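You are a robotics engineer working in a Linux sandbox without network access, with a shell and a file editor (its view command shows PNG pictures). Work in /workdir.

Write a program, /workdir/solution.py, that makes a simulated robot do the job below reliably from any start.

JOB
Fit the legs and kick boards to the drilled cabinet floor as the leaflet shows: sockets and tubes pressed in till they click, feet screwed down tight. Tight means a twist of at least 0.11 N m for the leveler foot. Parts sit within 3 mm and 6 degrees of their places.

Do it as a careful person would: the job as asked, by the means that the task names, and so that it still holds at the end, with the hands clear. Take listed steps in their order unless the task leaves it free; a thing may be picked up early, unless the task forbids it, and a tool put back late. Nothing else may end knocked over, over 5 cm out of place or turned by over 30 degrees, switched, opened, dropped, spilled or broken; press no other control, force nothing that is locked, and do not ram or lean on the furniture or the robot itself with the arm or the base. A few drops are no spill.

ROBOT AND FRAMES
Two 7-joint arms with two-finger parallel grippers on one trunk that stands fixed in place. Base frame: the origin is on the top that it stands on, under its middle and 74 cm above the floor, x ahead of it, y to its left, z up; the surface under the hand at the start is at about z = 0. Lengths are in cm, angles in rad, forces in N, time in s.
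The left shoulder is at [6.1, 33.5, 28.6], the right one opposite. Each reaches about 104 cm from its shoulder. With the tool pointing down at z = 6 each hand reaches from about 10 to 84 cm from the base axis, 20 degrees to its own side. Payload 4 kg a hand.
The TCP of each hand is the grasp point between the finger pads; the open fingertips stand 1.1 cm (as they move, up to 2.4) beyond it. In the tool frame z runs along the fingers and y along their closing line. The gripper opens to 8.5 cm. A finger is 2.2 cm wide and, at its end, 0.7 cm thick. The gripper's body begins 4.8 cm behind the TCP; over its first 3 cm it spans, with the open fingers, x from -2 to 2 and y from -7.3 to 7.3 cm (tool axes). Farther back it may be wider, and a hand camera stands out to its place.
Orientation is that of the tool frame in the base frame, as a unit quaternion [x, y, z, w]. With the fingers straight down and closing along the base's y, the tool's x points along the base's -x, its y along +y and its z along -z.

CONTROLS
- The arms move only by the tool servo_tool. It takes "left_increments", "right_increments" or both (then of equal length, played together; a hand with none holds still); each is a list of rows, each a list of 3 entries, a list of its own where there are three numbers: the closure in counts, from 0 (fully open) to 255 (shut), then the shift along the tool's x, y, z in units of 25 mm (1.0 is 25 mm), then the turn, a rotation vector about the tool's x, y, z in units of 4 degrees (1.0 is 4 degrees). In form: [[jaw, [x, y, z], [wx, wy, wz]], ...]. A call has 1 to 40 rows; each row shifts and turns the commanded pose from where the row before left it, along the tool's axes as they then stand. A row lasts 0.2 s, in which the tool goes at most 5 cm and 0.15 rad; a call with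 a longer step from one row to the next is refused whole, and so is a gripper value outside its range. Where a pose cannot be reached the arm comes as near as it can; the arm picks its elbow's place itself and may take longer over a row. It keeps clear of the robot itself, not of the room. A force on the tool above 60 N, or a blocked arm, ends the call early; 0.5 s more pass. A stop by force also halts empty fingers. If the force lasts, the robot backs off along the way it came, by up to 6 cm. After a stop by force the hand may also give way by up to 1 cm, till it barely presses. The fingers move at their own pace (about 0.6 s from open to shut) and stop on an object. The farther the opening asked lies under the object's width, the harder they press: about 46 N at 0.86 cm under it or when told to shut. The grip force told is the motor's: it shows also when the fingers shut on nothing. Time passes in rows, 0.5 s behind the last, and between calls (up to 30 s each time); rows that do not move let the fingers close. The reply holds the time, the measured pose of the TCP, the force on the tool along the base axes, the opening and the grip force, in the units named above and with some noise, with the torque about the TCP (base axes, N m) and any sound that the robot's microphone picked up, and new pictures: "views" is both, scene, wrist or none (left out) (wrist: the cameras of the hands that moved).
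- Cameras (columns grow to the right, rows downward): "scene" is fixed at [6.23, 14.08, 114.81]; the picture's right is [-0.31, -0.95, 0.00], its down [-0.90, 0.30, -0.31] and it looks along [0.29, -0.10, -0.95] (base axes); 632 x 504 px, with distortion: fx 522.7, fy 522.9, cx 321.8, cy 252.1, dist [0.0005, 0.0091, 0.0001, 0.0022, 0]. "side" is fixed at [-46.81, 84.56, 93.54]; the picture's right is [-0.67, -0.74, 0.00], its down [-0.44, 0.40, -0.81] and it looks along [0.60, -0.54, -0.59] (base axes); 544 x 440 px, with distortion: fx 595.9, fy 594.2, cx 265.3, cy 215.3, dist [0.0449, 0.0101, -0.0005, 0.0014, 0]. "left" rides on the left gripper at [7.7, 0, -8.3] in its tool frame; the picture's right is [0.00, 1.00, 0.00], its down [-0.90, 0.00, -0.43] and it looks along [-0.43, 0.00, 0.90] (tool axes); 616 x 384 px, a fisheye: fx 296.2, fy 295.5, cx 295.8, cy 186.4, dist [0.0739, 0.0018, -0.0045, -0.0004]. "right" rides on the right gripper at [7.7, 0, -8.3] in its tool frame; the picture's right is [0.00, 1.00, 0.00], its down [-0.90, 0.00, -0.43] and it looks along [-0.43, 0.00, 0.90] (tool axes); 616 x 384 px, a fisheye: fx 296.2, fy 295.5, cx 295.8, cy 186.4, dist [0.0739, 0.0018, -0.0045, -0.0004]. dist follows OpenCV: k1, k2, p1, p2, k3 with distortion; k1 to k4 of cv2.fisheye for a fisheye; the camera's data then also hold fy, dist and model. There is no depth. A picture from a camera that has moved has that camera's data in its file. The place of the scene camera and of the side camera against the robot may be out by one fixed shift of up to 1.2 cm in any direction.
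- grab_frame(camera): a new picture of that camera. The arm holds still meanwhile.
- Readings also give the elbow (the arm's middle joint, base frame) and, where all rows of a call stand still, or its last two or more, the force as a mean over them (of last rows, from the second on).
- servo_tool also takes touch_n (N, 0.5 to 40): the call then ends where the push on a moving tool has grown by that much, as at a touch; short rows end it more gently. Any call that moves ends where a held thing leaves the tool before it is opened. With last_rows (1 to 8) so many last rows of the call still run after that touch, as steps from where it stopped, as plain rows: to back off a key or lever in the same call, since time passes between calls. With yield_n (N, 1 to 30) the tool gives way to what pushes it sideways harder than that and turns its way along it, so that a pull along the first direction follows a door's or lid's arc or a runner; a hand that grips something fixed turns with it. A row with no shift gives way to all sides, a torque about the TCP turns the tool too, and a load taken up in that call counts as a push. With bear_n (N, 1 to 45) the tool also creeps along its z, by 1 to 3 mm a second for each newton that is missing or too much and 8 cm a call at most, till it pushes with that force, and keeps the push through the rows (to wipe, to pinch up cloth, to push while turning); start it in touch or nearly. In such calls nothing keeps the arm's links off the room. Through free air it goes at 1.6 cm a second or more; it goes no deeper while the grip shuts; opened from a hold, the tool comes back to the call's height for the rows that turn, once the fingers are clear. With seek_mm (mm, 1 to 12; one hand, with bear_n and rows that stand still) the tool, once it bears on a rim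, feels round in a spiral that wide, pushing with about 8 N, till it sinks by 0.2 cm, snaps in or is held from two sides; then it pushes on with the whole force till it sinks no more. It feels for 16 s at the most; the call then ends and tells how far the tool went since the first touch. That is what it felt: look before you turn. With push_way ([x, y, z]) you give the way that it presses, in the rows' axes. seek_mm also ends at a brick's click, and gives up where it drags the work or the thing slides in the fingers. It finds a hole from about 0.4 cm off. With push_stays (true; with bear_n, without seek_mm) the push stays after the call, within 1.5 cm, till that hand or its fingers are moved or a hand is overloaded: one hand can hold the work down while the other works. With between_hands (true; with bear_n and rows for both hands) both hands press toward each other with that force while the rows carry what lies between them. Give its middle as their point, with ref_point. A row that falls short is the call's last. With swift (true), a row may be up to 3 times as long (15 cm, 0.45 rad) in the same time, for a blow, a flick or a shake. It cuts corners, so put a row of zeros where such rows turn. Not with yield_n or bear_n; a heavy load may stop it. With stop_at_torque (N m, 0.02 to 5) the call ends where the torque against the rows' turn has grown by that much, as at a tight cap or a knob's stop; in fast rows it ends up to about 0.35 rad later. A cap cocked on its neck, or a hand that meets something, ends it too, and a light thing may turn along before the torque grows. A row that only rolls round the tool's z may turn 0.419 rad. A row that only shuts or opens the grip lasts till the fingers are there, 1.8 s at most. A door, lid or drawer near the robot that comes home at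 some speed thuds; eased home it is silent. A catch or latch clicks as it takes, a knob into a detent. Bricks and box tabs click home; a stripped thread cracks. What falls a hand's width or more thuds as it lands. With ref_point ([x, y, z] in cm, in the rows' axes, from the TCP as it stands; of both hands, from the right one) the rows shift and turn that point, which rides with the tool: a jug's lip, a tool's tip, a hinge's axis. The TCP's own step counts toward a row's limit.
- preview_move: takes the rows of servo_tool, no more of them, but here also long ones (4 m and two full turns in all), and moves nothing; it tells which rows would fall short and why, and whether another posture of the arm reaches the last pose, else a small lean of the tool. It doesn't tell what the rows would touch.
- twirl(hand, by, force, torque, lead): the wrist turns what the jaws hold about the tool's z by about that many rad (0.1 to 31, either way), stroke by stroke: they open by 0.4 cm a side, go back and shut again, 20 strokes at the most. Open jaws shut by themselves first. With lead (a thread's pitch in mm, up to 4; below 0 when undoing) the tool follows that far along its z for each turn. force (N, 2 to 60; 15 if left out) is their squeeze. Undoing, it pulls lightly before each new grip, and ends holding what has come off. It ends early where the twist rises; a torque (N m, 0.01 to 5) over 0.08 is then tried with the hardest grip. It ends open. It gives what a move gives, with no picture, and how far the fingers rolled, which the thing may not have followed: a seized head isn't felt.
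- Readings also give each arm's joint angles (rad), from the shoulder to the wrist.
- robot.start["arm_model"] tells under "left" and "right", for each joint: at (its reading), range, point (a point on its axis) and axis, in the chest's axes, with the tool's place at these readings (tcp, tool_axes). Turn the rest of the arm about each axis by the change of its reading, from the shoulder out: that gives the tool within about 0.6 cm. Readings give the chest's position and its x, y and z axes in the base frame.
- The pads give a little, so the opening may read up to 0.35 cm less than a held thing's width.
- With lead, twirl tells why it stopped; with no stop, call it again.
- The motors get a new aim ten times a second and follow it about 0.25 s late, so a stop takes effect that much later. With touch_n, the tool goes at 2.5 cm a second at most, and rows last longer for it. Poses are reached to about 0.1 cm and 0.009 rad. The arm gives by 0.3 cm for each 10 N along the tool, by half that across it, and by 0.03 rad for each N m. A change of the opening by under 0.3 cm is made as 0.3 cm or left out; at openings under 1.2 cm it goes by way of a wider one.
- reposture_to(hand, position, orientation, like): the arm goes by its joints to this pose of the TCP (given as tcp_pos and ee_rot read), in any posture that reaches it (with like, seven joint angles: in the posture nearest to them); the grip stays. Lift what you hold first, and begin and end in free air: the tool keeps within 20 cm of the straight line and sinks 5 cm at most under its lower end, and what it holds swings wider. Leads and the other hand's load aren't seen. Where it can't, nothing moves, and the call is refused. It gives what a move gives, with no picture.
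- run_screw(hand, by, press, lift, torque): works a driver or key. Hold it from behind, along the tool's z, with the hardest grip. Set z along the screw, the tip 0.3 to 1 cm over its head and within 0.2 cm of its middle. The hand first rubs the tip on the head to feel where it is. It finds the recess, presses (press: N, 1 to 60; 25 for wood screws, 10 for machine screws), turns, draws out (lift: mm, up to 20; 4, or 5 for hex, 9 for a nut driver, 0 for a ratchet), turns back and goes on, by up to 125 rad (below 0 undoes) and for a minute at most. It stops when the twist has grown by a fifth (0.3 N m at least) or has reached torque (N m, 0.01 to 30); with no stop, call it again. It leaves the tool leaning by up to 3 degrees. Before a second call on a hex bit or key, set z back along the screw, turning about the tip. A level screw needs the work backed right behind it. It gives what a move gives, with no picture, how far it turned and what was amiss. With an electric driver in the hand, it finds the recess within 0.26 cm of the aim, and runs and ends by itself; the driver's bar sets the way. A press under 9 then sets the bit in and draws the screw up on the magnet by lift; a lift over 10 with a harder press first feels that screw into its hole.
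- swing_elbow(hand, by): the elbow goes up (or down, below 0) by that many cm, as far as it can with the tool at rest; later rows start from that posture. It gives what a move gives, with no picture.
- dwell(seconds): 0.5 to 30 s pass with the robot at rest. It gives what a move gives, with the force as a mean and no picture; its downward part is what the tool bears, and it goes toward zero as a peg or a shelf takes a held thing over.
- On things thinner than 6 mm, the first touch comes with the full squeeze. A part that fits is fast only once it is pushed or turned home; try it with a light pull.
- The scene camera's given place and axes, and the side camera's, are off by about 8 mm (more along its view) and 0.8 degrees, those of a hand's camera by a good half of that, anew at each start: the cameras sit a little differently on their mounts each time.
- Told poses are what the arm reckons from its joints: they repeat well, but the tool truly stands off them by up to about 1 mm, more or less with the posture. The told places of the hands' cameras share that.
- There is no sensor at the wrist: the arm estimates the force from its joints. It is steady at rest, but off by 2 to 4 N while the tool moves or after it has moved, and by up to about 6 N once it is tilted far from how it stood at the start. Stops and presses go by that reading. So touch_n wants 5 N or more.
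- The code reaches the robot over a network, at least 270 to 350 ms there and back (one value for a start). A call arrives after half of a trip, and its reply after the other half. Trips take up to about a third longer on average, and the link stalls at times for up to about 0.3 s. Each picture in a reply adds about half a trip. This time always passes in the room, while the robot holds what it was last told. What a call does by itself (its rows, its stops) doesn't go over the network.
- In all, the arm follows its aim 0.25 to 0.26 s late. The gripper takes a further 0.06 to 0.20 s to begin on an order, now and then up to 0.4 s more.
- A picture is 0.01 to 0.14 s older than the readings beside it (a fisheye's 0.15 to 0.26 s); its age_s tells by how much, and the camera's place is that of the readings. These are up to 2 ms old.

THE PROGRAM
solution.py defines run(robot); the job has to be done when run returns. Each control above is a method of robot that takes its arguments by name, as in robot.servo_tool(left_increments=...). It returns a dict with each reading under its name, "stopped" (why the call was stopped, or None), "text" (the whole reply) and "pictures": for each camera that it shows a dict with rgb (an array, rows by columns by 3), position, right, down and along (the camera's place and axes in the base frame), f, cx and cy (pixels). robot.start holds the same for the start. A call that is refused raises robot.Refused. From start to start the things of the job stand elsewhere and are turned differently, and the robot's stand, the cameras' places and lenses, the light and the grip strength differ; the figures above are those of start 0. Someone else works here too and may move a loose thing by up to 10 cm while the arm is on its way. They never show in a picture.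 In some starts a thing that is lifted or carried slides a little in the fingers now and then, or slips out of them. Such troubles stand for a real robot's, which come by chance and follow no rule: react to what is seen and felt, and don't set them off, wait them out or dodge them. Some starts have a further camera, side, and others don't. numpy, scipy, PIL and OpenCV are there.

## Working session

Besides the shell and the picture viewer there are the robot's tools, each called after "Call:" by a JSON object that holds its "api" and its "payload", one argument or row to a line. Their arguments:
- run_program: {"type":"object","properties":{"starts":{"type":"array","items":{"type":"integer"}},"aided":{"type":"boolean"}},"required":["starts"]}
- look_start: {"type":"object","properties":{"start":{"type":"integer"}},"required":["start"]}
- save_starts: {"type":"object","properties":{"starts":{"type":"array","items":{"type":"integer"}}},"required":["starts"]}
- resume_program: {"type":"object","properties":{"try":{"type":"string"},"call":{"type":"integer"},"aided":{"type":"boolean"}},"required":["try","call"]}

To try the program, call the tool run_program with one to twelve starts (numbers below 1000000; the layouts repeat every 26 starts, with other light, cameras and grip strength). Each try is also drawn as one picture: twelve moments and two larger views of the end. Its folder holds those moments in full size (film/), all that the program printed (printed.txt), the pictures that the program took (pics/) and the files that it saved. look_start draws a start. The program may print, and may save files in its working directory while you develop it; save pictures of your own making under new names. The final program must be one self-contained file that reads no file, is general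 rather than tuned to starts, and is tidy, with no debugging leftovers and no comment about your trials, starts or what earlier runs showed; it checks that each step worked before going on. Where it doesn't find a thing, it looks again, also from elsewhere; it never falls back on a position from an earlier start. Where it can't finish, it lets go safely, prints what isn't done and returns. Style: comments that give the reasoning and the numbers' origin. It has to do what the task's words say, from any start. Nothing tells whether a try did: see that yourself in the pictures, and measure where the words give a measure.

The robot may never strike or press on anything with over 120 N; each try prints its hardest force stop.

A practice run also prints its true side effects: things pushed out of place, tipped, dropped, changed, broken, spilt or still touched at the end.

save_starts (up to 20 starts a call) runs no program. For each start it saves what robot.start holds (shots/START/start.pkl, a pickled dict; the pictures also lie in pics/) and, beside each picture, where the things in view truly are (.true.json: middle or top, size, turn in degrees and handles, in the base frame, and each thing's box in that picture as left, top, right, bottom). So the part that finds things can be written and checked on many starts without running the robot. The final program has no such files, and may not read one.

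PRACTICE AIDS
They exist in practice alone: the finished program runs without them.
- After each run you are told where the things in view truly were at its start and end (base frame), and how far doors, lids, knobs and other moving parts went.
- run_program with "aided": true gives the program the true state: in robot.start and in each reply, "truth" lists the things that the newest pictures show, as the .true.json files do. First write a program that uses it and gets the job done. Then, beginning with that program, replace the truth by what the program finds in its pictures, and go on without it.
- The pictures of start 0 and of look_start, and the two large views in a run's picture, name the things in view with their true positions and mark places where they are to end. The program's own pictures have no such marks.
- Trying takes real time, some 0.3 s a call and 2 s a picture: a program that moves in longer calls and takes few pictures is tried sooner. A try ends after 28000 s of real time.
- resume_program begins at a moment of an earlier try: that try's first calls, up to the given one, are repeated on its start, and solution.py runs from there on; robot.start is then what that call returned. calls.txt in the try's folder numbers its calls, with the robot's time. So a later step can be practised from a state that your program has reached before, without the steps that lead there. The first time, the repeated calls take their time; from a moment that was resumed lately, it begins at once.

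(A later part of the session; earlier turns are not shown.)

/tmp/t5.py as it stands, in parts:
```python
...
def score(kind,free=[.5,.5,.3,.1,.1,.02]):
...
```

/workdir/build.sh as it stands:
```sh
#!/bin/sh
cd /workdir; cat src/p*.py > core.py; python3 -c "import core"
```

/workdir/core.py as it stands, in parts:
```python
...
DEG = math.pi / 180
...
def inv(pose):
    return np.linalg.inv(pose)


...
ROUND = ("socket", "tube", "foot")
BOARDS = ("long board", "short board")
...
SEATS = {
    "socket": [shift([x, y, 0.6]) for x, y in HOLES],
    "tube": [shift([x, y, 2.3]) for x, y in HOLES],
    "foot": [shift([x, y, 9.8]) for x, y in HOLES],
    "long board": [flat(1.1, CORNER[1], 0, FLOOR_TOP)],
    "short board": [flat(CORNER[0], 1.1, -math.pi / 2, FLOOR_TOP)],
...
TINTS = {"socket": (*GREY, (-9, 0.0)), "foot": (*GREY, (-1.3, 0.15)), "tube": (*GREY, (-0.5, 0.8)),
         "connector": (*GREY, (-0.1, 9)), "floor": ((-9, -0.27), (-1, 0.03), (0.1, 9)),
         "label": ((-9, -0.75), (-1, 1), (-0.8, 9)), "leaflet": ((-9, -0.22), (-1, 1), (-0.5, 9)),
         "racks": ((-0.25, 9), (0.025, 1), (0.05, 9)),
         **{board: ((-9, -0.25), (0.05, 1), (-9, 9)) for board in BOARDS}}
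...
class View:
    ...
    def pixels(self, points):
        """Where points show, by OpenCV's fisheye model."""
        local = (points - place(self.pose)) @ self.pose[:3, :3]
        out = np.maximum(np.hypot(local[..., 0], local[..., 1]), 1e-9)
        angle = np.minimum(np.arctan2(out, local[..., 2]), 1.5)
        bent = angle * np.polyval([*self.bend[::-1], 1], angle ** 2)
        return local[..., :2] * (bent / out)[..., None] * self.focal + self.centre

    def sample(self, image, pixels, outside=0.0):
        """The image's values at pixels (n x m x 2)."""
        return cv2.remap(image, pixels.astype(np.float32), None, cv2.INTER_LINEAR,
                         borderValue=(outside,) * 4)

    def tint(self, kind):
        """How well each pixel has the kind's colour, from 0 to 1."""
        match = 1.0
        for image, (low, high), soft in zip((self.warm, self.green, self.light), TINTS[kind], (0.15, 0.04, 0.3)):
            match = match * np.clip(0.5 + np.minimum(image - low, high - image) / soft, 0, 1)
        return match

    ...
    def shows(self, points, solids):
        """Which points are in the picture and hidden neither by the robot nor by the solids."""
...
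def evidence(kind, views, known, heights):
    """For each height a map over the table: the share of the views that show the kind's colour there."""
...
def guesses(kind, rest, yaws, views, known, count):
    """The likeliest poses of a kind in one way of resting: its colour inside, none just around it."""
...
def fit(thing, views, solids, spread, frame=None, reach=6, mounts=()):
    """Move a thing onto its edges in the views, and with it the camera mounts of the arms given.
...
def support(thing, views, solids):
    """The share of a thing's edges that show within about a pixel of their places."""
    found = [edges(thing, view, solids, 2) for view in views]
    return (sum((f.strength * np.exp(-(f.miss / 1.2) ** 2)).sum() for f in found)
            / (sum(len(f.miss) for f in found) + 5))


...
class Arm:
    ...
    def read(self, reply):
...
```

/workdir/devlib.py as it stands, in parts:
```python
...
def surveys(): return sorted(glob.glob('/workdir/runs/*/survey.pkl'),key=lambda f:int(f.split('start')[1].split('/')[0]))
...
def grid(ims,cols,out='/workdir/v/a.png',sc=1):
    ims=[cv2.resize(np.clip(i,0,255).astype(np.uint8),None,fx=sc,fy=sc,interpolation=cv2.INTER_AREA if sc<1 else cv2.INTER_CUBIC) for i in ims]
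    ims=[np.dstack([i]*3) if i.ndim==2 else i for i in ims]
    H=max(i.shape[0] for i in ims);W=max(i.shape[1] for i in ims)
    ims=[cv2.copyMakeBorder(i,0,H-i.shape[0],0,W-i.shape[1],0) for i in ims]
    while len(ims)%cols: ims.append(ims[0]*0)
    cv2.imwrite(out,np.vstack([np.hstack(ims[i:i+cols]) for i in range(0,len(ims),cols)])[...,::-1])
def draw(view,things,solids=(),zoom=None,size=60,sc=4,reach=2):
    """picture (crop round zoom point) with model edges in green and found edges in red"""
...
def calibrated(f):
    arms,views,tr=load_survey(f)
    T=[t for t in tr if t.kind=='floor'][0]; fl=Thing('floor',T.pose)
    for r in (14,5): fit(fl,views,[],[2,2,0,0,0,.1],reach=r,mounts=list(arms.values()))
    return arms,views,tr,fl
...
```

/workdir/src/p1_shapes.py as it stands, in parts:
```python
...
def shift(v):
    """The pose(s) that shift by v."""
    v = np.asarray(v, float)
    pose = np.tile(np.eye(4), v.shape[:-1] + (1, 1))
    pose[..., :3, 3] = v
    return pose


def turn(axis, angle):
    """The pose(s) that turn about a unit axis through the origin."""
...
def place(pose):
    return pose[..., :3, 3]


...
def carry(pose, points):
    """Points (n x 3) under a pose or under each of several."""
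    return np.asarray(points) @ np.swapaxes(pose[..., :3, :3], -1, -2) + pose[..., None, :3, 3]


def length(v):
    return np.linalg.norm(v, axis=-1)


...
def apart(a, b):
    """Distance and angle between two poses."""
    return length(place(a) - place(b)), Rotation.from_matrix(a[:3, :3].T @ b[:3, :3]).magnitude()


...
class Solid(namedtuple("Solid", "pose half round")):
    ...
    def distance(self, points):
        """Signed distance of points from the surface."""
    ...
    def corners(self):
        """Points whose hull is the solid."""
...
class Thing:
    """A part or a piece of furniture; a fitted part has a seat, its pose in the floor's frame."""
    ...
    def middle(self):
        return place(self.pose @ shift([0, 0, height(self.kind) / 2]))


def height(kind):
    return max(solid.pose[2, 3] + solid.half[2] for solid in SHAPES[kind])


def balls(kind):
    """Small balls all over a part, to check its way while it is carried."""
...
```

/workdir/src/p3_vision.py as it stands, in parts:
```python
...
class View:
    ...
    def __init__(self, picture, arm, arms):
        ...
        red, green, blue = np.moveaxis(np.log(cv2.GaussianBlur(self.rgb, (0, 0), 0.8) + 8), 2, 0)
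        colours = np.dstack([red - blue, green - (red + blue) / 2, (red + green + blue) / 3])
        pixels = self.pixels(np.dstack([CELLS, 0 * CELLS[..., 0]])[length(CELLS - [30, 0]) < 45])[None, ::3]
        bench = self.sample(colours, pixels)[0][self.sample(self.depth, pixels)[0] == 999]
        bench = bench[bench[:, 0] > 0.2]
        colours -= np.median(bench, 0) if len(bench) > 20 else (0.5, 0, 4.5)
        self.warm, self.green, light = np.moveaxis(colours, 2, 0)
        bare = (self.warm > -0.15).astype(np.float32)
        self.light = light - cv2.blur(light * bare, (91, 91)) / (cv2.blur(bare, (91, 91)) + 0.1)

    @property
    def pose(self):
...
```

```bash
cd /workdir && cat > /tmp/f1.py <<'E'
from devlib import *
import time, sys
def resting(kind, tilt, axis=Y):
    pose = turn(axis, tilt*DEG) @ shift([0,0,-height(kind)/2])
    low = min(s.corners()[:,2].min() for s in Thing(kind,pose).solids())
    return shift([0,0,-low]) @ pose
def best_views(thing, views, solids, count=6):
    pts = carry(thing.pose, balls(thing.kind))
    worth = [v.shows(pts, solids).mean()/length(thing.middle()-place(v.pose))**2 for v in views]
    return [views[i] for i in np.argsort(worth)[::-1][:count] if worth[i] > 0]
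def colour(thing, views, solids):
    body = max(thing.solids(), key=lambda s: s.half.prod())
    pts = carry(body.pose, np.array(list(itertools.product((-.55,0,.55),repeat=3)))*body.half)
    vals=[]
    for v in views:
        seen=v.shows(pts,solids)
        if seen.any():
            if not hasattr(v,'tints'): v.tints={}
            if thing.kind not in v.tints: v.tints[thing.kind]=v.tint(thing.kind)
            vals.append(v.sample(v.tints[thing.kind], v.pixels(pts[seen])[None])[0])
    return np.concatenate(vals).mean() if vals else 0
RESTS={'socket':[(0,[0]),(29,np.arange(0,360,45))],'foot':[(0,[0])],'tube':[(0,[0]),(90,np.arange(0,180,10))]}
def furniture(views):
    known=[]
    c=[]
    for p in guesses('racks',np.eye(4),np.arange(0,180,5)*DEG,views,[],1):
        for fl in (0,math.pi):
            t=Thing('racks',p@turn(Z,fl))
            fit(t,views,[],[2,2,0,0,0,.1],reach=10); c.append((fit(t,views,[],[1,1,0,0,0,.1],reach=4),t))
    known.append(max(c,key=lambda x:x[0])[1])
    for p in guesses('leaflet',np.eye(4),np.arange(-75,76,5)*DEG,views,[],3):
        t=Thing('leaflet',p); fit(t,views,[],[3,3,0,0,0,.15],reach=16)
        if fit(t,views,[],[2,2,0,0,0,.1],reach=8)>.5: known.append(t)
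    return known
if __name__=='__main__':
  for f in surveys()[int(sys.argv[1]):int(sys.argv[2])]:
    arms,views,tr,fl=calibrated(f)
    t0=time.time()
    known=[fl]+furniture(views)
    solids=[s for t in known if t.kind!='racks' for s in t.solids()]
    print(f, [t.kind for t in known], round(time.time()-t0,1))
    for kind in ('socket','foot','tube'):
        t0=time.time(); c=[]
        for tilt,yaws in RESTS[kind]:
            for p in guesses(kind,resting(kind,tilt),np.array(yaws)*DEG,views,solids,12 if kind!='tube' else 7):
                t=Thing(kind,p); vs=best_views(t,views,solids)
                if not vs: continue
                s=fit(t,vs,solids,[1,1,.15,.06,.06,.3 if tilt else 0],reach=6)
                col=colour(t,vs,solids)
                d=[(length(u.middle()-t.middle()),u.kind) for u in tr]; d=min(d)
                c.append((s*col,s,col,tilt,d[0],d[1],t.middle()[:2]))
        c.sort(key=lambda x:-x[0])
        print(' ',kind,round(time.time()-t0,1),'; '.join('%.2f*%.2f t%d %s'%(x[1],x[2],x[3],'OK%.2f'%x[4] if x[5]==kind and x[4]<1 else x[5]+'%.0f'%x[4]) for x in c[:10]))
E
python3 /tmp/f1.py 0 4
```

```text
/workdir/runs/008_start0/survey.pkl ['floor', 'racks', 'leaflet', 'leaflet'] 2.1
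  socket 2.1 0.81*0.96 t0 OK0.05; 0.74*1.00 t0 OK0.09; 0.72*0.99 t0 OK0.11; 0.71*0.98 t0 OK0.09; 0.61*0.98 t29 OK0.22; 0.56*0.99 t29 OK0.23; 0.49*0.99 t29 OK0.25; 0.34*1.00 t29 foot1; 0.33*0.98 t29 foot1; 0.33*0.99 t29 foot1
  foot 0.9 0.84*1.00 t0 OK0.04; 0.82*0.99 t0 OK0.15; 0.79*1.00 t0 OK0.19; 0.75*1.00 t0 OK0.15; 0.49*0.78 t0 socket1; 0.36*0.99 t0 foot21; 0.45*0.76 t0 socket1; 0.45*0.76 t0 socket1; 0.36*0.76 t0 socket1; 0.33*0.83 t0 foot36
  tube 1.2 0.73*1.00 t90 OK0.06; 0.72*1.00 t90 OK0.12; 0.70*0.95 t0 OK0.15; 0.66*1.00 t90 OK0.09; 0.48*0.87 t0 foot21; 0.30*1.00 t90 socket33; 0.29*0.98 t90 foot38; 0.28*1.00 t90 foot30; 0.30*0.94 t0 foot21; 0.25*1.00 t90 foot31
/workdir/runs/008_start8/survey.pkl ['floor', 'racks', 'leaflet'] 1.8
  socket 1.7 0.76*0.98 t0 OK0.04; 0.71*0.99 t0 OK0.09; 0.70*0.95 t0 OK0.05; 0.60*0.98 t29 OK0.14; 0.55*0.99 t29 OK0.11; 0.45*0.93 t29 OK0.18; 0.39*0.98 t29 foot1; 0.32*0.98 t29 socket2; 0.33*0.94 t29 foot1; 0.31*0.99 t0 foot1
  foot 0.7 0.77*0.99 t0 OK0.19; 0.75*1.00 t0 OK0.14; 0.73*0.98 t0 OK0.15; 0.72*0.93 t0 OK0.13; 0.48*0.77 t0 socket1; 0.43*0.72 t0 socket1; 0.38*0.82 t0 socket1; 0.34*0.81 t0 tube27; 0.44*0.62 t0 socket1; 0.22*1.00 t0 foot33
  tube 1.1 0.80*1.00 t90 OK0.07; 0.76*1.00 t90 OK0.04; 0.58*0.97 t90 OK0.10; 0.50*0.97 t90 socket28; 0.49*0.83 t90 short board34; 0.48*0.79 t0 connector0; 0.26*0.87 t0 socket32; 0.19*1.00 t0 short board23; 0.22*0.88 t0 floor35; 0.20*0.84 t0 short board33
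/workdir/runs/009_start105/survey.pkl ['floor', 'racks', 'leaflet', 'leaflet'] 2.0
  socket 1.9 0.76*0.99 t0 OK0.10; 0.73*0.99 t0 OK0.16; 0.74*0.96 t0 OK0.13; 0.70*0.99 t0 OK0.09; 0.51*0.99 t29 OK0.19; 0.41*0.98 t29 OK0.71; 0.40*0.99 t29 OK0.96; 0.36*0.97 t29 OK0.85; 0.37*0.88 t29 tube25; 0.33*0.99 t29 foot1
  foot 1.0 0.81*1.00 t0 OK0.08; 0.74*0.99 t0 OK0.26; 0.71*0.98 t0 OK0.25; 0.68*0.94 t0 OK0.20; 0.47*0.78 t0 socket1; 0.49*0.74 t0 socket1; 0.36*0.96 t0 tube26; 0.45*0.71 t0 socket1; 0.42*0.73 t0 socket1; 0.32*0.93 t0 tube40
  tube 1.5 0.75*1.00 t90 OK0.22; 0.61*1.00 t90 OK0.13; 0.66*0.92 t90 OK0.12; 0.66*0.89 t90 OK0.18; 0.35*1.00 t90 foot28; 0.39*0.87 t0 tube25; 0.32*0.90 t0 tube4; 0.27*0.94 t90 foot32; 0.25*0.94 t90 foot29; 0.22*0.80 t0 tube4
/workdir/runs/009_start106/survey.pkl ['floor', 'racks', 'leaflet', 'leaflet'] 1.9
  socket 1.9 0.81*0.97 t0 OK0.06; 0.78*1.00 t0 OK0.13; 0.76*1.00 t0 OK0.08; 0.67*0.96 t29 OK0.24; 0.64*0.98 t0 OK0.11; 0.58*1.00 t29 OK0.07; 0.41*1.00 t29 socket1; 0.38*0.97 t29 socket1; 0.34*0.99 t29 foot1; 0.34*1.00 t29 foot1
  foot 0.9 0.78*1.00 t0 OK0.16; 0.78*0.99 t0 OK0.09; 0.79*0.97 t0 OK0.19; 0.70*0.82 t0 OK0.16; 0.49*0.76 t0 socket1; 0.36*0.95 t0 tube26; 0.46*0.74 t0 socket1; 0.47*0.71 t0 socket1; 0.41*0.68 t0 socket1; 0.28*0.89 t0 tube42
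  tube 1.3 0.79*1.00 t90 OK0.09; 0.72*1.00 t90 OK0.07; 0.55*0.96 t90 OK0.16; 0.40*0.92 t90 tube43; 0.37*0.93 t0 tube26; 0.31*1.00 t90 socket32; 0.44*0.67 t0 connector0; 0.29*0.98 t90 socket35; 0.23*0.87 t90 socket33; 0.17*1.00 t0 short board31
```

```bash
cd /workdir && cat > /tmp/f2.py <<'E'
sys_path=__import__('sys').path.insert(0,'/tmp')
from f1 import *
RESTS.update({'connector':[(0,np.arange(0,360,30))],'long board':[(0,np.arange(0,360,5))],'short board':[(0,np.arange(0,360,5))]})
def overlap(a,b):
    pts=carry(a.pose,balls(a.kind))
    pts=pts+0.35*(a.middle()-pts)
    return min(s.distance(pts).min() for s in b.solids())<-0.1
def cands(kind,views,solids,count):
    c=[]
    for tilt,yaws in RESTS[kind]:
        if kind=='connector':
            P=[p@turn(Z,y*DEG) for p in guesses(kind,resting(kind,tilt),[0],views,solids,5) for y in yaws]
        elif kind in BOARDS:
            P=[p@turn(Z,y) for p in guesses(kind,resting(kind,tilt),np.arange(0,180,5)*DEG,views,solids,3) for y in (0,math.pi)]
        else: P=guesses(kind,resting(kind,tilt),np.array(yaws)*DEG,views,solids,count)
        for p in P:
            t=Thing(kind,p); vs=best_views(t,views,solids)
            if not vs: continue
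            if kind in BOARDS: fit(t,vs,solids,[1.5,1.5,.05,.0,.0,.1],reach=12)
            s=fit(t,vs,solids,[1,1,.15,.06,.06,.3 if tilt else 0] if kind in ROUND else [1,1,.05,0,0,.3],reach=6)
            t.s,t.col,t.tilt,t.nv=s,colour(t,vs,solids),tilt,len(vs); c.append(t)
    return c
if __name__=='__main__':
  for f in surveys()[int(sys.argv[1]):int(sys.argv[2])]:
    arms,views,tr,fl=calibrated(f)
    t0=time.time()
    known=[fl]+furniture(views)
    solids=[s for t in known if t.kind!='racks' for s in t.solids()]
    print(f[14:27], end=' ')
    got=[]
    for group in (BOARDS,('connector',)+ROUND):
        c=[t for k in group for t in cands(k,views,solids,10)]
        c.sort(key=lambda t:-t.s*t.col)
        for t in c:
            if sum(u.kind==t.kind for u in got)<len(SEATS[t.kind]) and not any(overlap(t,u) for u in got): got.append(t)
        solids=solids+[s for t in got if t.kind in group for s in t.solids()]
    print(round(time.time()-t0), 'min', {k[:4]:round(min([t.s*t.col for t in got if t.kind==k]+[9]),2) for k in SEATS})
    for t in got:
        d,i=min((length(u.middle()-t.middle()),i) for i,u in enumerate(tr)); u=tr[i]
        ang=apart(u.pose,t.pose)[1]/DEG if t.kind not in ROUND else 0
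        tl=math.acos(abs(t.pose[2,2]))/DEG
        if u.kind!=t.kind or d>.45 or ang>4 or abs(tl-u.true.get('tilt',0))>7: print('   BAD',t.kind,'%.2f*%.2f'%(t.s,t.col),t.nv,t.middle(),'tilt %.0f/%d'%(tl,u.true.get('tilt',0)),u.kind,round(d,2),round(ang))
    for u in tr:
        if u.kind!='floor' and not any(t.kind==u.kind and length(u.middle()-t.middle())<1.5 for t in got): print('   MISS',u.kind,u.middle(),u.true.get('tilt'),len(best_views(u,views,solids)))
E
(python3 /tmp/f2.py 0 13 > /tmp/o1 & python3 /tmp/f2.py 13 26 > /tmp/o2; wait); cat /tmp/o1 /tmp/o2
```

```text
008_start0/su 14 min {'sock': np.float64(0.7), 'tube': np.float64(0.66), 'foot': np.float64(0.75), 'long': np.float64(0.59), 'shor': np.float64(0.45), 'conn': np.float64(0.46)}
008_start8/su 15 min {'sock': np.float64(0.31), 'tube': np.float64(0.53), 'foot': np.float64(0.66), 'long': np.float64(0.61), 'shor': np.float64(0.62), 'conn': np.float64(0.28)}
   BAD long board 0.62*1.00 6 [ 3.95 20.94  4.45] tilt 0/0 long board 0.15 180
   BAD socket 0.32*0.98 6 [  9.47 -14.6    2.11] tilt 35/0 socket 1.65 0
   MISS socket [  8.6 -16.    2.1] 0 6
009_start105/ 15 min {'sock': np.float64(0.69), 'tube': np.float64(0.58), 'foot': np.float64(0.64), 'long': np.float64(0.57), 'shor': np.float64(0.64), 'conn': np.float64(0.22)}
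009_start106/ 15 min {'sock': np.float64(0.63), 'tube': np.float64(0.53), 'foot': np.float64(0.57), 'long': np.float64(0.65), 'shor': np.float64(0.61), 'conn': np.float64(0.3)}
   BAD connector 0.32*0.95 6 [58.26 -2.2   4.5 ] tilt 0/0 foot 22.72 76
   MISS connector [ 15.35 -10.64   4.5 ] 0 6
009_start107/ 14 min {'sock': np.float64(0.41), 'tube': np.float64(0.52), 'foot': np.float64(0.74), 'long': np.float64(0.65), 'shor': np.float64(0.64), 'conn': np.float64(0.11)}
   BAD socket 0.42*0.99 6 [ 55.9  -26.17   2.15] tilt 2/29 socket 0.22 0
   BAD connector 0.14*0.82 3 [ 6.12 38.11  4.5 ] tilt 0/0 connector 18.0 173
   MISS connector [16.27 23.24  4.5 ] 0 6
009_start108/ 14 min {'sock': np.float64(0.62), 'tube': np.float64(0.57), 'foot': np.float64(0.72), 'long': np.float64(0.53), 'shor': np.float64(0.45), 'conn': np.float64(0.34)}
   BAD connector 0.42*0.82 3 [ 16.84 -56.65   4.5 ] tilt 0/0 socket 23.78 92
   MISS connector [15.49 20.74  4.5 ] 0 6
009_start109/ 15 min {'sock': np.float64(0.32), 'tube': np.float64(0.6), 'foot': np.float64(0.65), 'long': np.float64(0.51), 'shor': np.float64(0.48), 'conn': np.float64(0.52)}
009_start116/ 14 min {'sock': np.float64(0.6), 'tube': np.float64(0.66), 'foot': np.float64(0.62), 'long': np.float64(0.56), 'shor': np.float64(0.41), 'conn': np.float64(0.24)}
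   BAD socket 0.60*1.00 6 [ 22.32 -15.13   2.2 ] tilt 17/29 socket 0.11 0
010_start117/ 15 min {'sock': np.float64(0.67), 'tube': np.float64(0.56), 'foot': np.float64(0.66), 'long': np.float64(0.49), 'shor': np.float64(0.47), 'conn': np.float64(0.53)}
   BAD long board 0.51*0.95 6 [37.43 32.02  4.51] tilt 0/0 long board 0.08 180
010_start118/ 14 min {'sock': np.float64(0.68), 'tube': np.float64(0.47), 'foot': np.float64(0.77), 'long': np.float64(0.62), 'shor': np.float64(0.56), 'conn': np.float64(0.1)}
010_start119/ 15 min {'sock': np.float64(0.7), 'tube': np.float64(0.51), 'foot': np.float64(0.74), 'long': np.float64(0.58), 'shor': np.float64(0.41), 'conn': np.float64(0.19)}
   BAD short board 0.48*0.86 6 [37.47 22.49  4.44] tilt 0/0 short board 0.09 180
   BAD connector 0.25*0.76 2 [  5.69 -37.88   4.5 ] tilt 0/90 tube 10.95 97
   MISS connector [19.18 19.29  4.5 ] 0 6
010_start120/ 14 min {'sock': np.float64(0.69), 'tube': np.float64(0.61), 'foot': np.float64(0.67), 'long': np.float64(0.49), 'shor': np.float64(0.49), 'conn': np.float64(0.49)}
   BAD long board 0.56*0.89 6 [36.71 61.73  4.46] tilt 0/0 long board 0.06 180
010_start121/ 14 min {'sock': np.float64(0.35), 'tube': np.float64(0.57), 'foot': np.float64(0.68), 'long': np.float64(0.52), 'shor': np.float64(0.44), 'conn': np.float64(0.35)}
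010_start122/ 15 min {'sock': np.float64(0.68), 'tube': np.float64(0.63), 'foot': np.float64(0.69), 'long': np.float64(0.59), 'shor': np.float64(0.5), 'conn': np.float64(0.52)}
010_start123/ 13 min {'sock': np.float64(0.54), 'tube': np.float64(0.33), 'foot': np.float64(0.69), 'long': np.float64(0.55), 'shor': 9, 'conn': np.float64(0.14)}Traceback (most recent call last):
  File "/tmp/f2.py", line 41, in <module>
    tl=math.acos(abs(t.pose[2,2]))/DEG
       ~~~~~~~~~^^^^^^^^^^^^^^^^^^
ValueError: math domain error
Traceback (most recent call last):
  File "/tmp/f2.py", line 41, in <module>
    tl=math.acos(abs(t.pose[2,2]))/DEG
       ~~~~~~~~~^^^^^^^^^^^^^^^^^^
ValueError: math domain error
```

```bash
cd /workdir && cat > /tmp/f3.py <<'E'
sys_path=__import__('sys').path.insert(0,'/tmp')
from f1 import *
ims=[]
for n in (106,107,108,118,119,123):
    arms,views,tr,fl=calibrated(n)
    t=[u for u in tr if u.kind=='connector'][0]
    sol=[s for u in tr if u is not t for s in u.solids()]
    vs=best_views(t,views,sol)
    print(n,len(vs),support(t,vs,sol),fit(t,vs,sol,[1,1,.05,0,0,.3],reach=4),colour(t,vs,sol))
    for v in (vs+vs)[:6]: ims.append(draw(v,[],sol,t.middle(),40,3))
grid(ims,6)
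E
python3 /tmp/f3.py
```

```text
106 6 0.4816234693909265 0.5656171889846259 0.40451458
107 6 0.7287155059859254 0.7749253704056165 0.10758305
108 6 0.5350614112283134 0.5659989602721524 0.3908215
118 6 0.5159421747700743 0.5563187130620918 0.17524675
119 6 0.6283211631138416 0.6378472163977115 0.21654211
123 6 0.5885486120426812 0.6352830440446741 0.1423785
```

View /workdir/v/a.png

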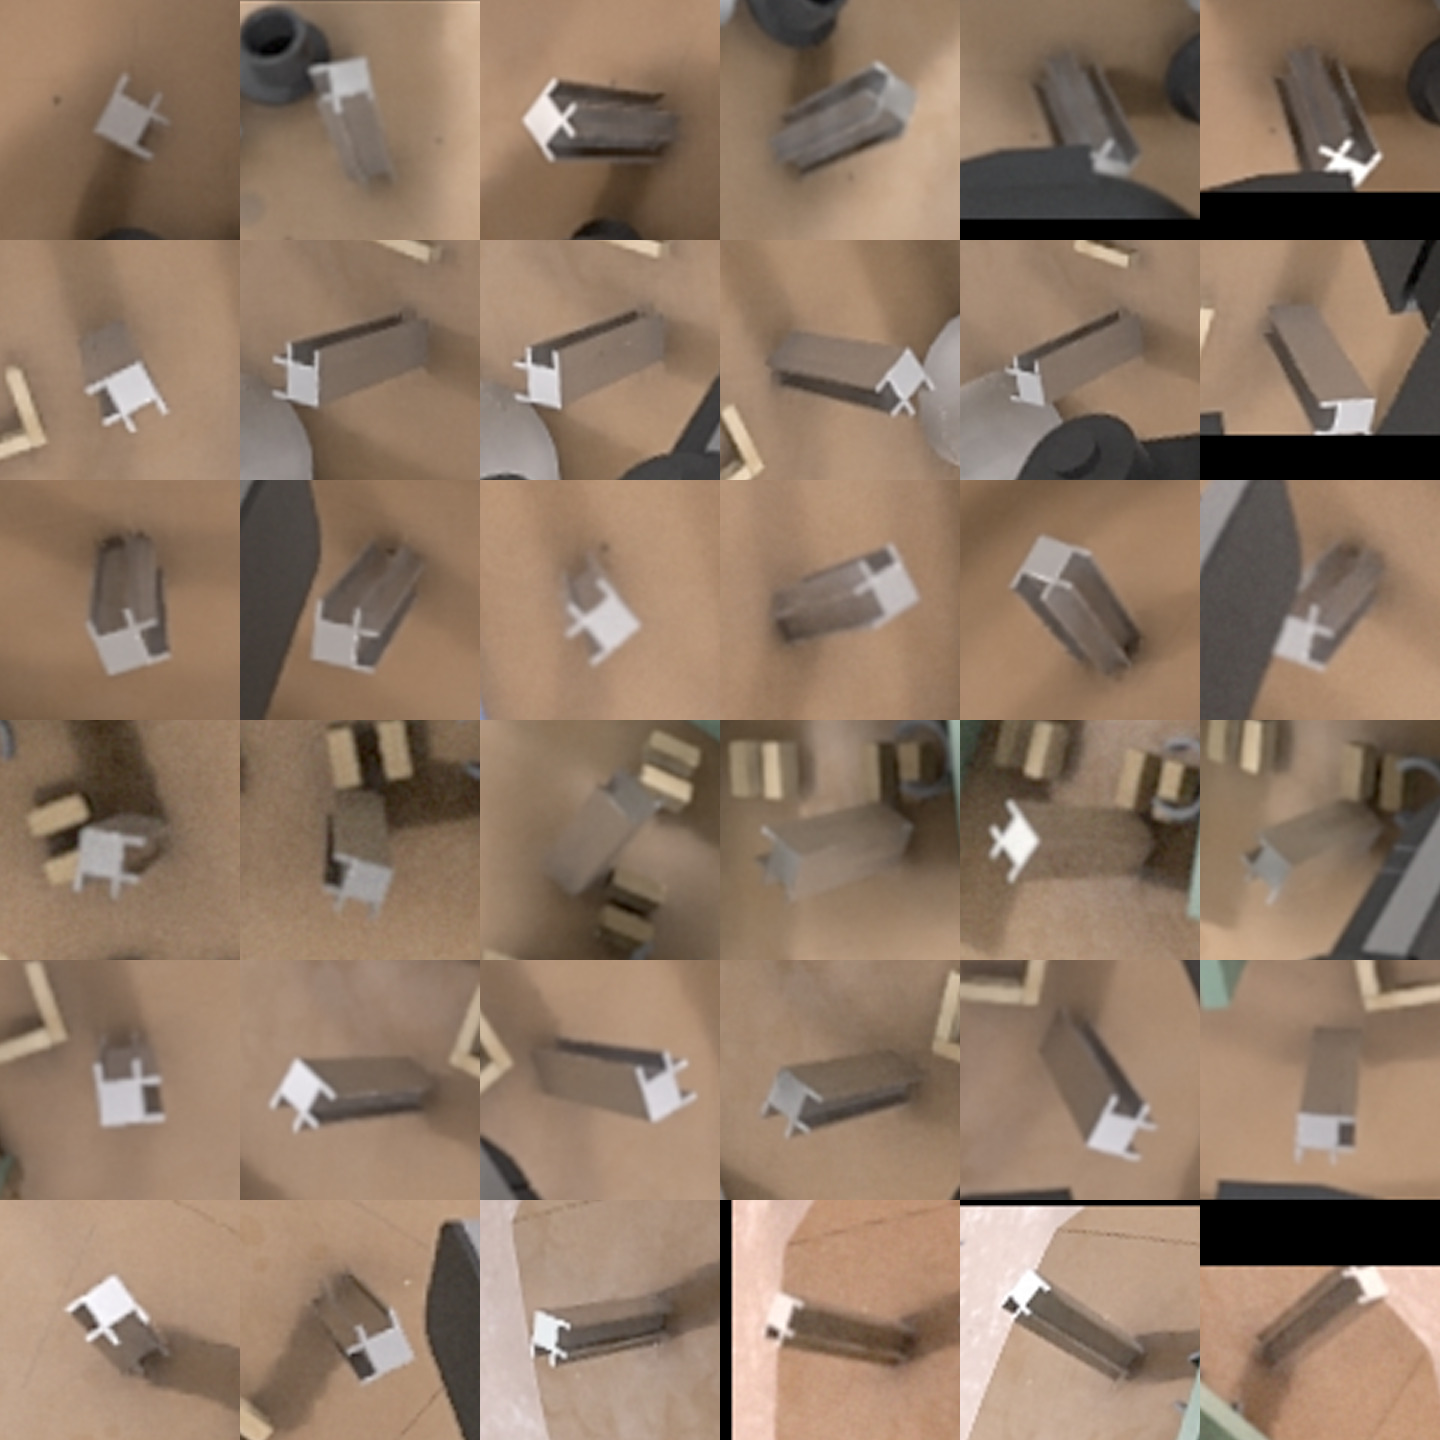

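```bash
cd /workdir && python3 - <<'E'
s=open('src/p3_vision.py').read()
s=s.replace('''        self.light = light - cv2.blur(light * bare, (91, 91)) / (cv2.blur(bare, (91, 91)) + 0.1)
''','''        self.light = light - cv2.blur(light * bare, (91, 91)) / (cv2.blur(bare, (91, 91)) + 0.1)
        self.tint = functools.cache(self.tint)
''')
s+='''

# ---------------------------------------------------------------- finding things

def resting(kind, tilt, axis=Y):
    """The pose of a kind that lies on the table with its middle over the origin, tilted by degrees."""
    pose = turn(axis, tilt * DEG) @ shift([0, 0, -height(kind) / 2])
    return shift([0, 0, -min(solid.corners()[:, 2].min() for solid in Thing(kind, pose).solids())]) @ pose


def spun(pose, kind, count):
    """A pose turned about the upright through the thing's middle, in `count` equal steps."""
    middle = shift(Thing(kind, pose).middle())
    return list(middle @ turn(Z, np.arange(count) * 2 * math.pi / count) @ inv(middle) @ pose)


def best_views(thing, views, solids, count=6):
    """The views that show most of a thing from nearest by."""
    points = carry(thing.pose, balls(thing.kind))
    worth = [view.shows(points, solids).mean() / length(thing.middle() - place(view.pose)) ** 2 for view in views]
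    return [views[i] for i in np.argsort(worth)[::-1][:count] if worth[i] > 0]


def shade(points, views, solids, image):
    """The mean of image(view) at the points, in all views that show them."""
    values = [view.sample(image(view), view.pixels(points)[None])[0][view.shows(points, solids)] for view in views]
    return np.concatenate(values).sum() / max(1, sum(map(len, values)))


def colouring(thing, views, solids):
    """How well the thing has its kind's colour, from 0 to 1."""
    body = max(thing.solids(), key=lambda solid: solid.half.prod())
    points = carry(body.pose, list(itertools.product((-0.55, 0, 0.55), repeat=3)) * body.half)
    if thing.kind == "connector":    # only its upper face does not mirror the table
        points[:, 2] = body.corners()[:, 2].max()
    return shade(points, views, solids, lambda view: view.tint(thing.kind))


def settle(kind, poses, views, solids, reach=6):
    """The best fit of a kind from several first poses at about one place, as a thing with a score."""
    things = [Thing(kind, pose) for pose in poses]
    views = best_views(things[0], views, solids)
    for thing in things:
        # Round parts wobble on their narrow ends by up to 6 degrees.
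        spread = [1, 1, 0.15, 0.06, 0.06, 0.3] if kind in ROUND else [1, 1, 0.05, 0, 0, 0.3]
        thing.score = fit(thing, views, solids, spread, reach=reach) * colouring(thing, views, solids) if views else 0
    return max(things, key=lambda thing: thing.score)


def variants(thing):
    """Poses at a thing's place that look much alike in a coarse search."""
    if thing.kind == "socket":       # it stands on its peg, or leans on peg and flange
        leaning = shift(thing.middle() * [1, 1, 0]) @ resting("socket", 29)
        return [shift(thing.middle() - [0, 0, 2.1])] + spun(leaning, "socket", 6)
    return spun(thing.pose, thing.kind, {"connector": 12, "tube": 1, "foot": 1}.get(thing.kind, 2))


def overlap(a, b):
    points = carry(a.pose, balls(a.kind))
    points += 0.35 * (a.middle() - points)
    return min(solid.distance(points).min() for solid in b.solids()) < -0.1


def search(kinds, views, solids):
    """The best things for a list of kinds (one each), of which none stands in another."""
    found = []
    for kind in set(kinds):
        for tilt, step in RESTS[kind]:
            yaws = np.arange(0, 180, step) * DEG
            for pose in guesses(kind, resting(kind, tilt), yaws, views, solids, 2 * kinds.count(kind) + 3):
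                thing = settle(kind, [pose], views, solids, 6 if kind in ROUND else 10)
                if thing.score > 0.2:
                    found.append(max(thing, settle(kind, variants(thing), views, solids), key=lambda t: t.score))
    chosen, wanted = [], list(kinds)
    for thing in sorted(found, key=lambda t: -t.score):
        if thing.kind in wanted and thing.score > 0.25 and not any(overlap(thing, other) for other in chosen):
            chosen.append(thing)
            wanted.remove(thing.kind)
    return chosen


RESTS = {"socket": [(0, 180)], "foot": [(0, 180)], "tube": [(0, 180), (90, 10)], "connector": [(0, 180)],
         **{kind: [(0, 5)] for kind in BOARDS}}
'''
open('src/p3_vision.py','w').write(s)
E
./build.sh; cat > /tmp/f2.py <<'E'
sys_path=__import__('sys').path.insert(0,'/tmp')
from f1 import furniture
from devlib import *
import sys,time
for f in surveys()[int(sys.argv[1]):int(sys.argv[2])]:
    arms,views,tr,fl=calibrated(f)
    t0=time.time()
    known=[fl]+furniture(views)
    solids=[s for t in known if t.kind!='racks' for s in t.solids()]
    print(f[14:27], end=' ')
    got=search(list(BOARDS),views,solids)
    solids=solids+[s for t in got for s in t.solids()]
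    got+=search(['connector']+4*list(ROUND),views,solids)
    print(round(time.time()-t0), 'min', ' '.join('%s %.2f'%(k[:4],min([t.score for t in got if t.kind==k]+[9])) for k in SEATS))
    for t in got:
        d,i=min((length(u.middle()-t.middle()),i) for i,u in enumerate(tr)); u=tr[i]
        ang=apart(u.pose,t.pose)[1]/DEG if t.kind not in ROUND else 0
        tl=math.acos(min(1,abs(t.pose[2,2])))/DEG
        if u.kind!=t.kind or d>.45 or ang>4 or abs(tl-u.true.get('tilt',0))>7: print('   BAD',t.kind,'%.2f'%(t.score),t.middle(),'tilt %.0f/%d'%(tl,u.true.get('tilt',0)),u.kind,round(d,2),round(ang))
    for u in tr:
        if u.kind!='floor' and not any(t.kind==u.kind and length(u.middle()-t.middle())<1.5 for t in got): print('   MISS',u.kind,u.middle(),u.true.get('tilt'),len(best_views(u,views,solids)))
E
(python3 /tmp/f2.py 0 13 > /tmp/o1 & python3 /tmp/f2.py 13 26 > /tmp/o2; wait); cat /tmp/o1 /tmp/o2
```

```text
008_start0/su 19 min sock 0.71 tube 0.66 foot 0.75 long 0.59 shor 0.46 conn 0.63
008_start8/su 17 min sock 0.44 tube 0.54 foot 0.66 long 0.61 shor 0.62 conn 0.62
   BAD long board 0.61 [ 3.95 20.94  4.45] tilt 0/0 long board 0.15 180
   BAD socket 0.44 [  9.1  -15.87   2.24] tilt 38/0 socket 0.54 0
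009_start105/ 19 min sock 0.69 tube 0.58 foot 0.64 long 0.57 shor 0.64 conn 0.38
   BAD connector 0.38 [  5.85 -62.59   4.5 ] tilt 0/90 tube 25.11 111
   MISS connector [18.82 21.17  4.5 ] 0 6
009_start106/ 19 min sock 0.63 tube 0.53 foot 0.57 long 0.65 shor 0.61 conn 0.57
009_start107/ 21 min sock 0.73 tube 0.52 foot 0.75 long 0.65 shor 0.64 conn 0.78
009_start108/ 19 min sock 0.63 tube 0.57 foot 0.72 long 0.53 shor 0.45 conn 0.57
009_start109/ 20 min sock 0.62 tube 0.60 foot 0.66 long 0.51 shor 0.47 conn 0.67
   BAD long board 0.51 [45.42 54.46  4.42] tilt 0/0 long board 0.12 180
009_start110/ 19 min sock 0.70 tube 0.55 foot 0.75 long 0.57 shor 0.48 conn 0.63
009_start111/ 18 min sock 0.67 tube 0.36 foot 0.70 long 0.44 shor 0.42 conn 0.62
   BAD tube 0.36 [ 45.33 -84.37   1.24] tilt 88/0 foot 28.91 0
   MISS tube [ 20.4 -41.7   4.6] 0 6
009_start112/ 16 min sock 0.42 tube 0.29 foot 0.55 long 0.51 shor 0.56 conn 0.44
   BAD long board 0.51 [ 3.81 20.82  4.47] tilt 0/0 long board 0.06 180
   BAD connector 0.44 [ 59.91 -82.59   4.5 ] tilt 0/90 tube 35.86 101
   BAD tube 0.29 [ 81.19 -92.39   1.39] tilt 90/90 tube 52.23 0
   MISS connector [ 35.76 -27.66   4.5 ] 0 6
   MISS tube [ 50.  -31.3   4.6] 0 6
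009_start113/ 18 min sock 0.75 tube 0.65 foot 0.76 long 0.55 shor 0.45 conn 0.70
009_start114/ 20 min sock 0.62 tube 0.56 foot 0.73 long 0.62 shor 0.59 conn 0.68
009_start115/ 16 min sock 0.64 tube 0.59 foot 0.73 long 0.51 shor 9.00 conn 0.61
   MISS short board [27.5  22.55  4.5 ] 0 6
009_start116/ 18 min sock 0.69 tube 0.66 foot 0.62 long 0.56 shor 0.44 conn 0.69
010_start117/ 20 min sock 0.67 tube 0.56 foot 0.67 long 0.49 shor 0.47 conn 0.62
   BAD long board 0.49 [37.43 32.02  4.51] tilt 0/0 long board 0.08 180
010_start118/ 19 min sock 0.68 tube 0.47 foot 0.77 long 0.62 shor 0.56 conn 0.51
010_start119/ 19 min sock 0.70 tube 0.51 foot 0.74 long 0.57 shor 0.43 conn 0.65
010_start120/ 18 min sock 0.69 tube 0.61 foot 0.68 long 0.49 shor 0.49 conn 0.72
   BAD long board 0.49 [36.71 61.73  4.46] tilt 0/0 long board 0.06 180
010_start121/ 19 min sock 0.58 tube 0.57 foot 0.68 long 0.52 shor 0.44 conn 0.58
010_start122/ 20 min sock 0.68 tube 0.63 foot 0.69 long 0.59 shor 0.50 conn 0.68
010_start123/ 17 min sock 0.55 tube 0.34 foot 0.69 long 0.55 shor 9.00 conn 0.60
   BAD tube 0.34 [ 14.35 -66.2    4.64] tilt 3/0 foot 21.69 0
   MISS short board [32.5  32.55  4.5 ] 0 6
   MISS tube [ 36.8 -27.5   4.6] 0 6
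010_start124/ 18 min sock 0.68 tube 0.40 foot 0.64 long 0.35 shor 0.40 conn 0.56
   BAD tube 0.40 [ 44.59 -84.24   1.39] tilt 86/90 tube 30.88 0
   MISS tube [ 29.9 -49.6   4.6] 0 6
010_start125/ 17 min sock 0.58 tube 0.41 foot 0.63 long 0.55 shor 0.38 conn 0.55
   BAD short board 0.38 [37.59 22.37  4.45] tilt 0/0 short board 0.21 180
010_start126/ 19 min sock 0.65 tube 0.47 foot 0.69 long 0.51 shor 0.44 conn 0.63
010_start127/ 19 min sock 0.68 tube 0.55 foot 0.75 long 0.50 shor 0.44 conn 0.63
010_start128/ 19 min sock 0.67 tube 0.61 foot 0.68 long 0.48 shor 0.46 conn 0.67
```

```bash
cd /workdir && cat > /tmp/f3.py <<'E'
sys_path=__import__('sys').path.insert(0,'/tmp')
from f1 import furniture
from devlib import *
core.TINTS['table']=((-0.2,9),(-1,1),(-9,9))
ims=[]
for n,kind,hs in ((105,'connector',[8.7]),(112,'connector',[8.7]),(111,'tube',[2.5,6.5]),(123,'tube',[2.5,6.5])):
    arms,views,tr,fl=calibrated(n)
    known=[fl]+furniture(views)
    sol=[s for t in known if t.kind!='racks' for s in t.solids()]+[s for u in tr if u.kind in BOARDS for s in u.solids()]
    m=evidence(kind,views,sol,hs).mean(0); tb=evidence('table',views,sol,[0])[0]
    im=np.ascontiguousarray(np.dstack([m*255,m*255,tb*160]).astype(np.uint8))
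    im=cv2.resize(im,None,fx=2,fy=2)
    for u in tr:
        if u.kind==kind: cv2.circle(im,(int((u.middle()[1]+130)*4),int((u.middle()[0]+25)*4)),14,(255,0,0),1)
    ims.append(im)
grid(ims,2)
E
python3 /tmp/f3.py
```

```text
(no output)
```

View /workdir/v/a.png

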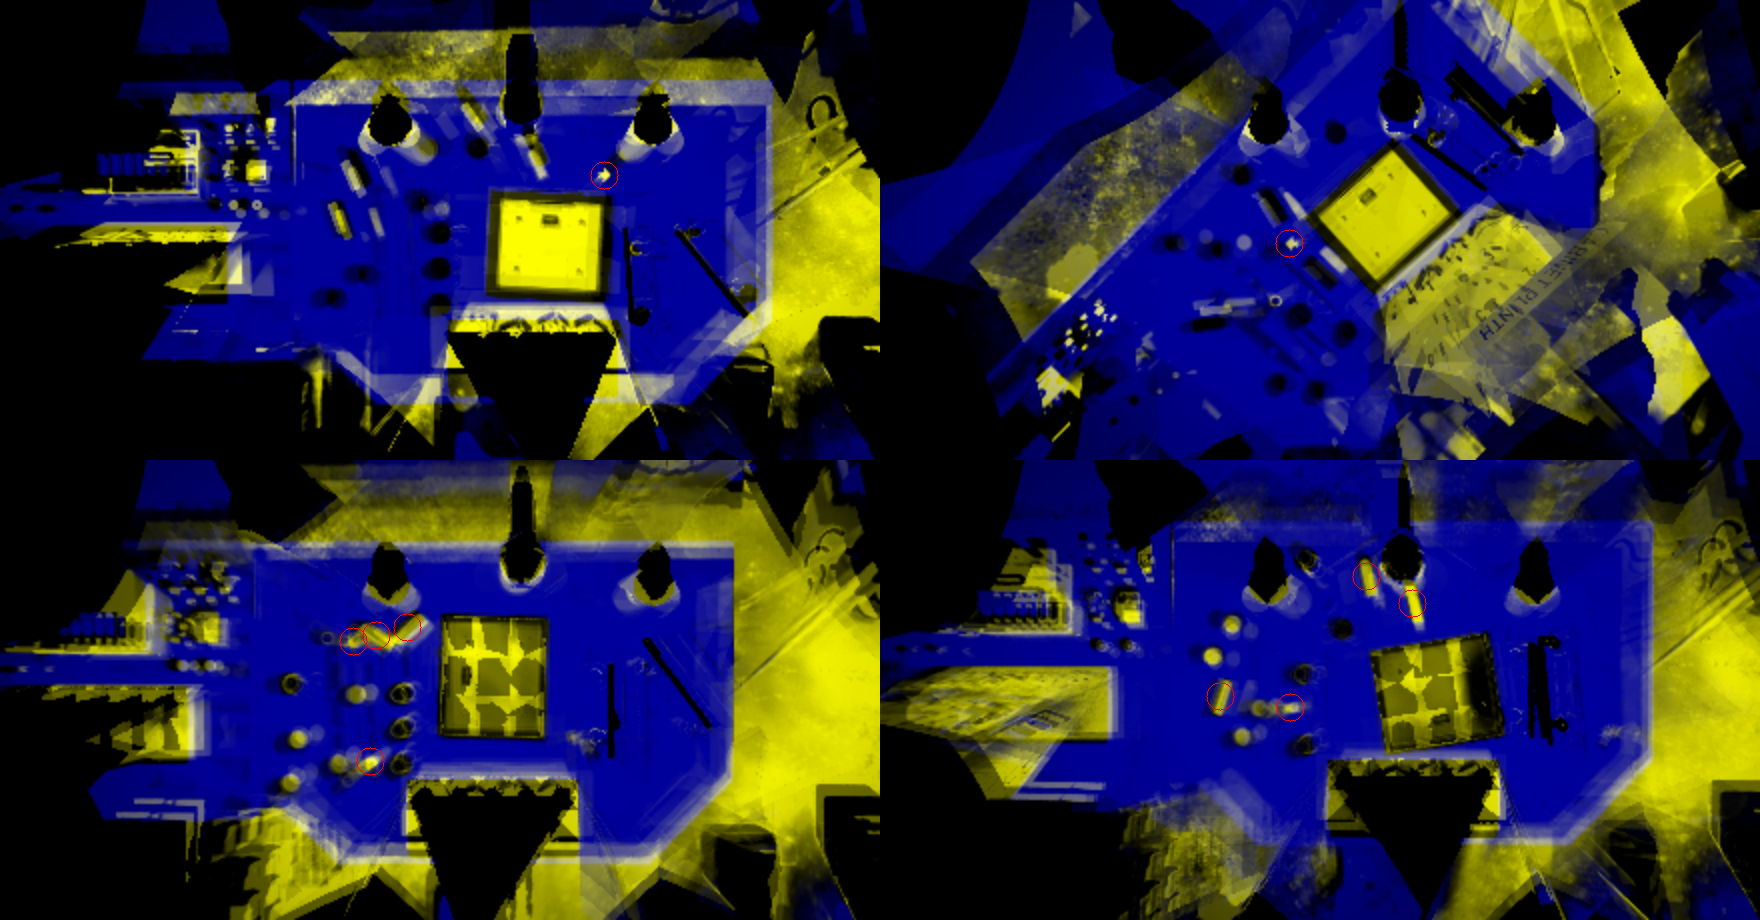

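```bash
cd /workdir && cat > /tmp/f3.py <<'E'
from devlib import *
for n in (8,109,112,117,120,125,111,124,115):
    arms,views,tr,fl=calibrated(n)
    for t in tr:
        if t.kind in BOARDS:
            sol=[s for u in tr if u is not t for s in u.solids()]
            vs=best_views(t,views,sol); fit(t,vs,sol,[.3,.3,.05,0,0,.03],reach=3)
            out=[]
            for p in spun(t.pose,t.kind,2):
                u=Thing(t.kind,p)
                pts=np.array([place(s.pose@shift([dx,dy,s.half[2]])) for s in u.solids()[1:3] for dx in(-.3,.3) for dy in (0,.5)])
                s2=sol+u.solids()[:1]
                out+=[[shade(pts,vs,s2,lambda v:getattr(v,k)) for k in('warm','green','light')]+[support(u,vs,sol)]]
            print(n,t.kind[:4],np.array(out).ravel())
E
python3 /tmp/f3.py
```

```text
8 long [-0.52 -0.01 -0.62  0.51  0.    0.    0.    0.59]
8 shor [-0.48 -0.01 -0.37  0.62 -0.41  0.14  0.29  0.35]
109 long [-0.52 -0.   -0.49  0.57 -0.03  0.01  0.    0.55]
109 shor [-0.51 -0.01 -0.4   0.53 -0.21  0.07  0.19  0.47]
112 long [-0.51 -0.02 -0.47  0.43 -0.15  0.    0.22  0.53]
112 shor [-0.4  -0.01 -0.28  0.56 -0.37  0.13  0.3   0.31]
117 long [-0.53 -0.   -0.88  0.54 -0.26  0.09  0.02  0.45]
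117 shor [-0.52 -0.01 -0.45  0.54 -0.38  0.14  0.01  0.51]
120 long [-0.52 -0.02 -0.51  0.55 -0.07  0.01  0.05  0.54]
120 shor [-0.51 -0.01 -0.53  0.55 -0.23  0.07  0.11  0.45]
125 long [-0.54 -0.02 -0.23  0.53 -0.51  0.18 -0.08  0.29]
125 shor [-0.51 -0.01 -0.37  0.4  -0.16  0.06  0.02  0.46]
111 long [-0.52 -0.01 -0.64  0.48 -0.18  0.03  0.02  0.38]
111 shor [-0.53 -0.02 -0.39  0.48 -0.36  0.11  0.03  0.45]
124 long [-0.52 -0.01 -0.02  0.5  -0.19 -0.   -0.06  0.29]
124 shor [-0.53 -0.01 -0.45  0.47 -0.35  0.11 -0.01  0.41]
115 long [-0.58 -0.02 -0.27  0.55 -0.46  0.18 -0.84  0.57]
115 shor [-0.51 -0.01 -0.4   0.47 -0.34  0.17 -1.1   0.64]
```

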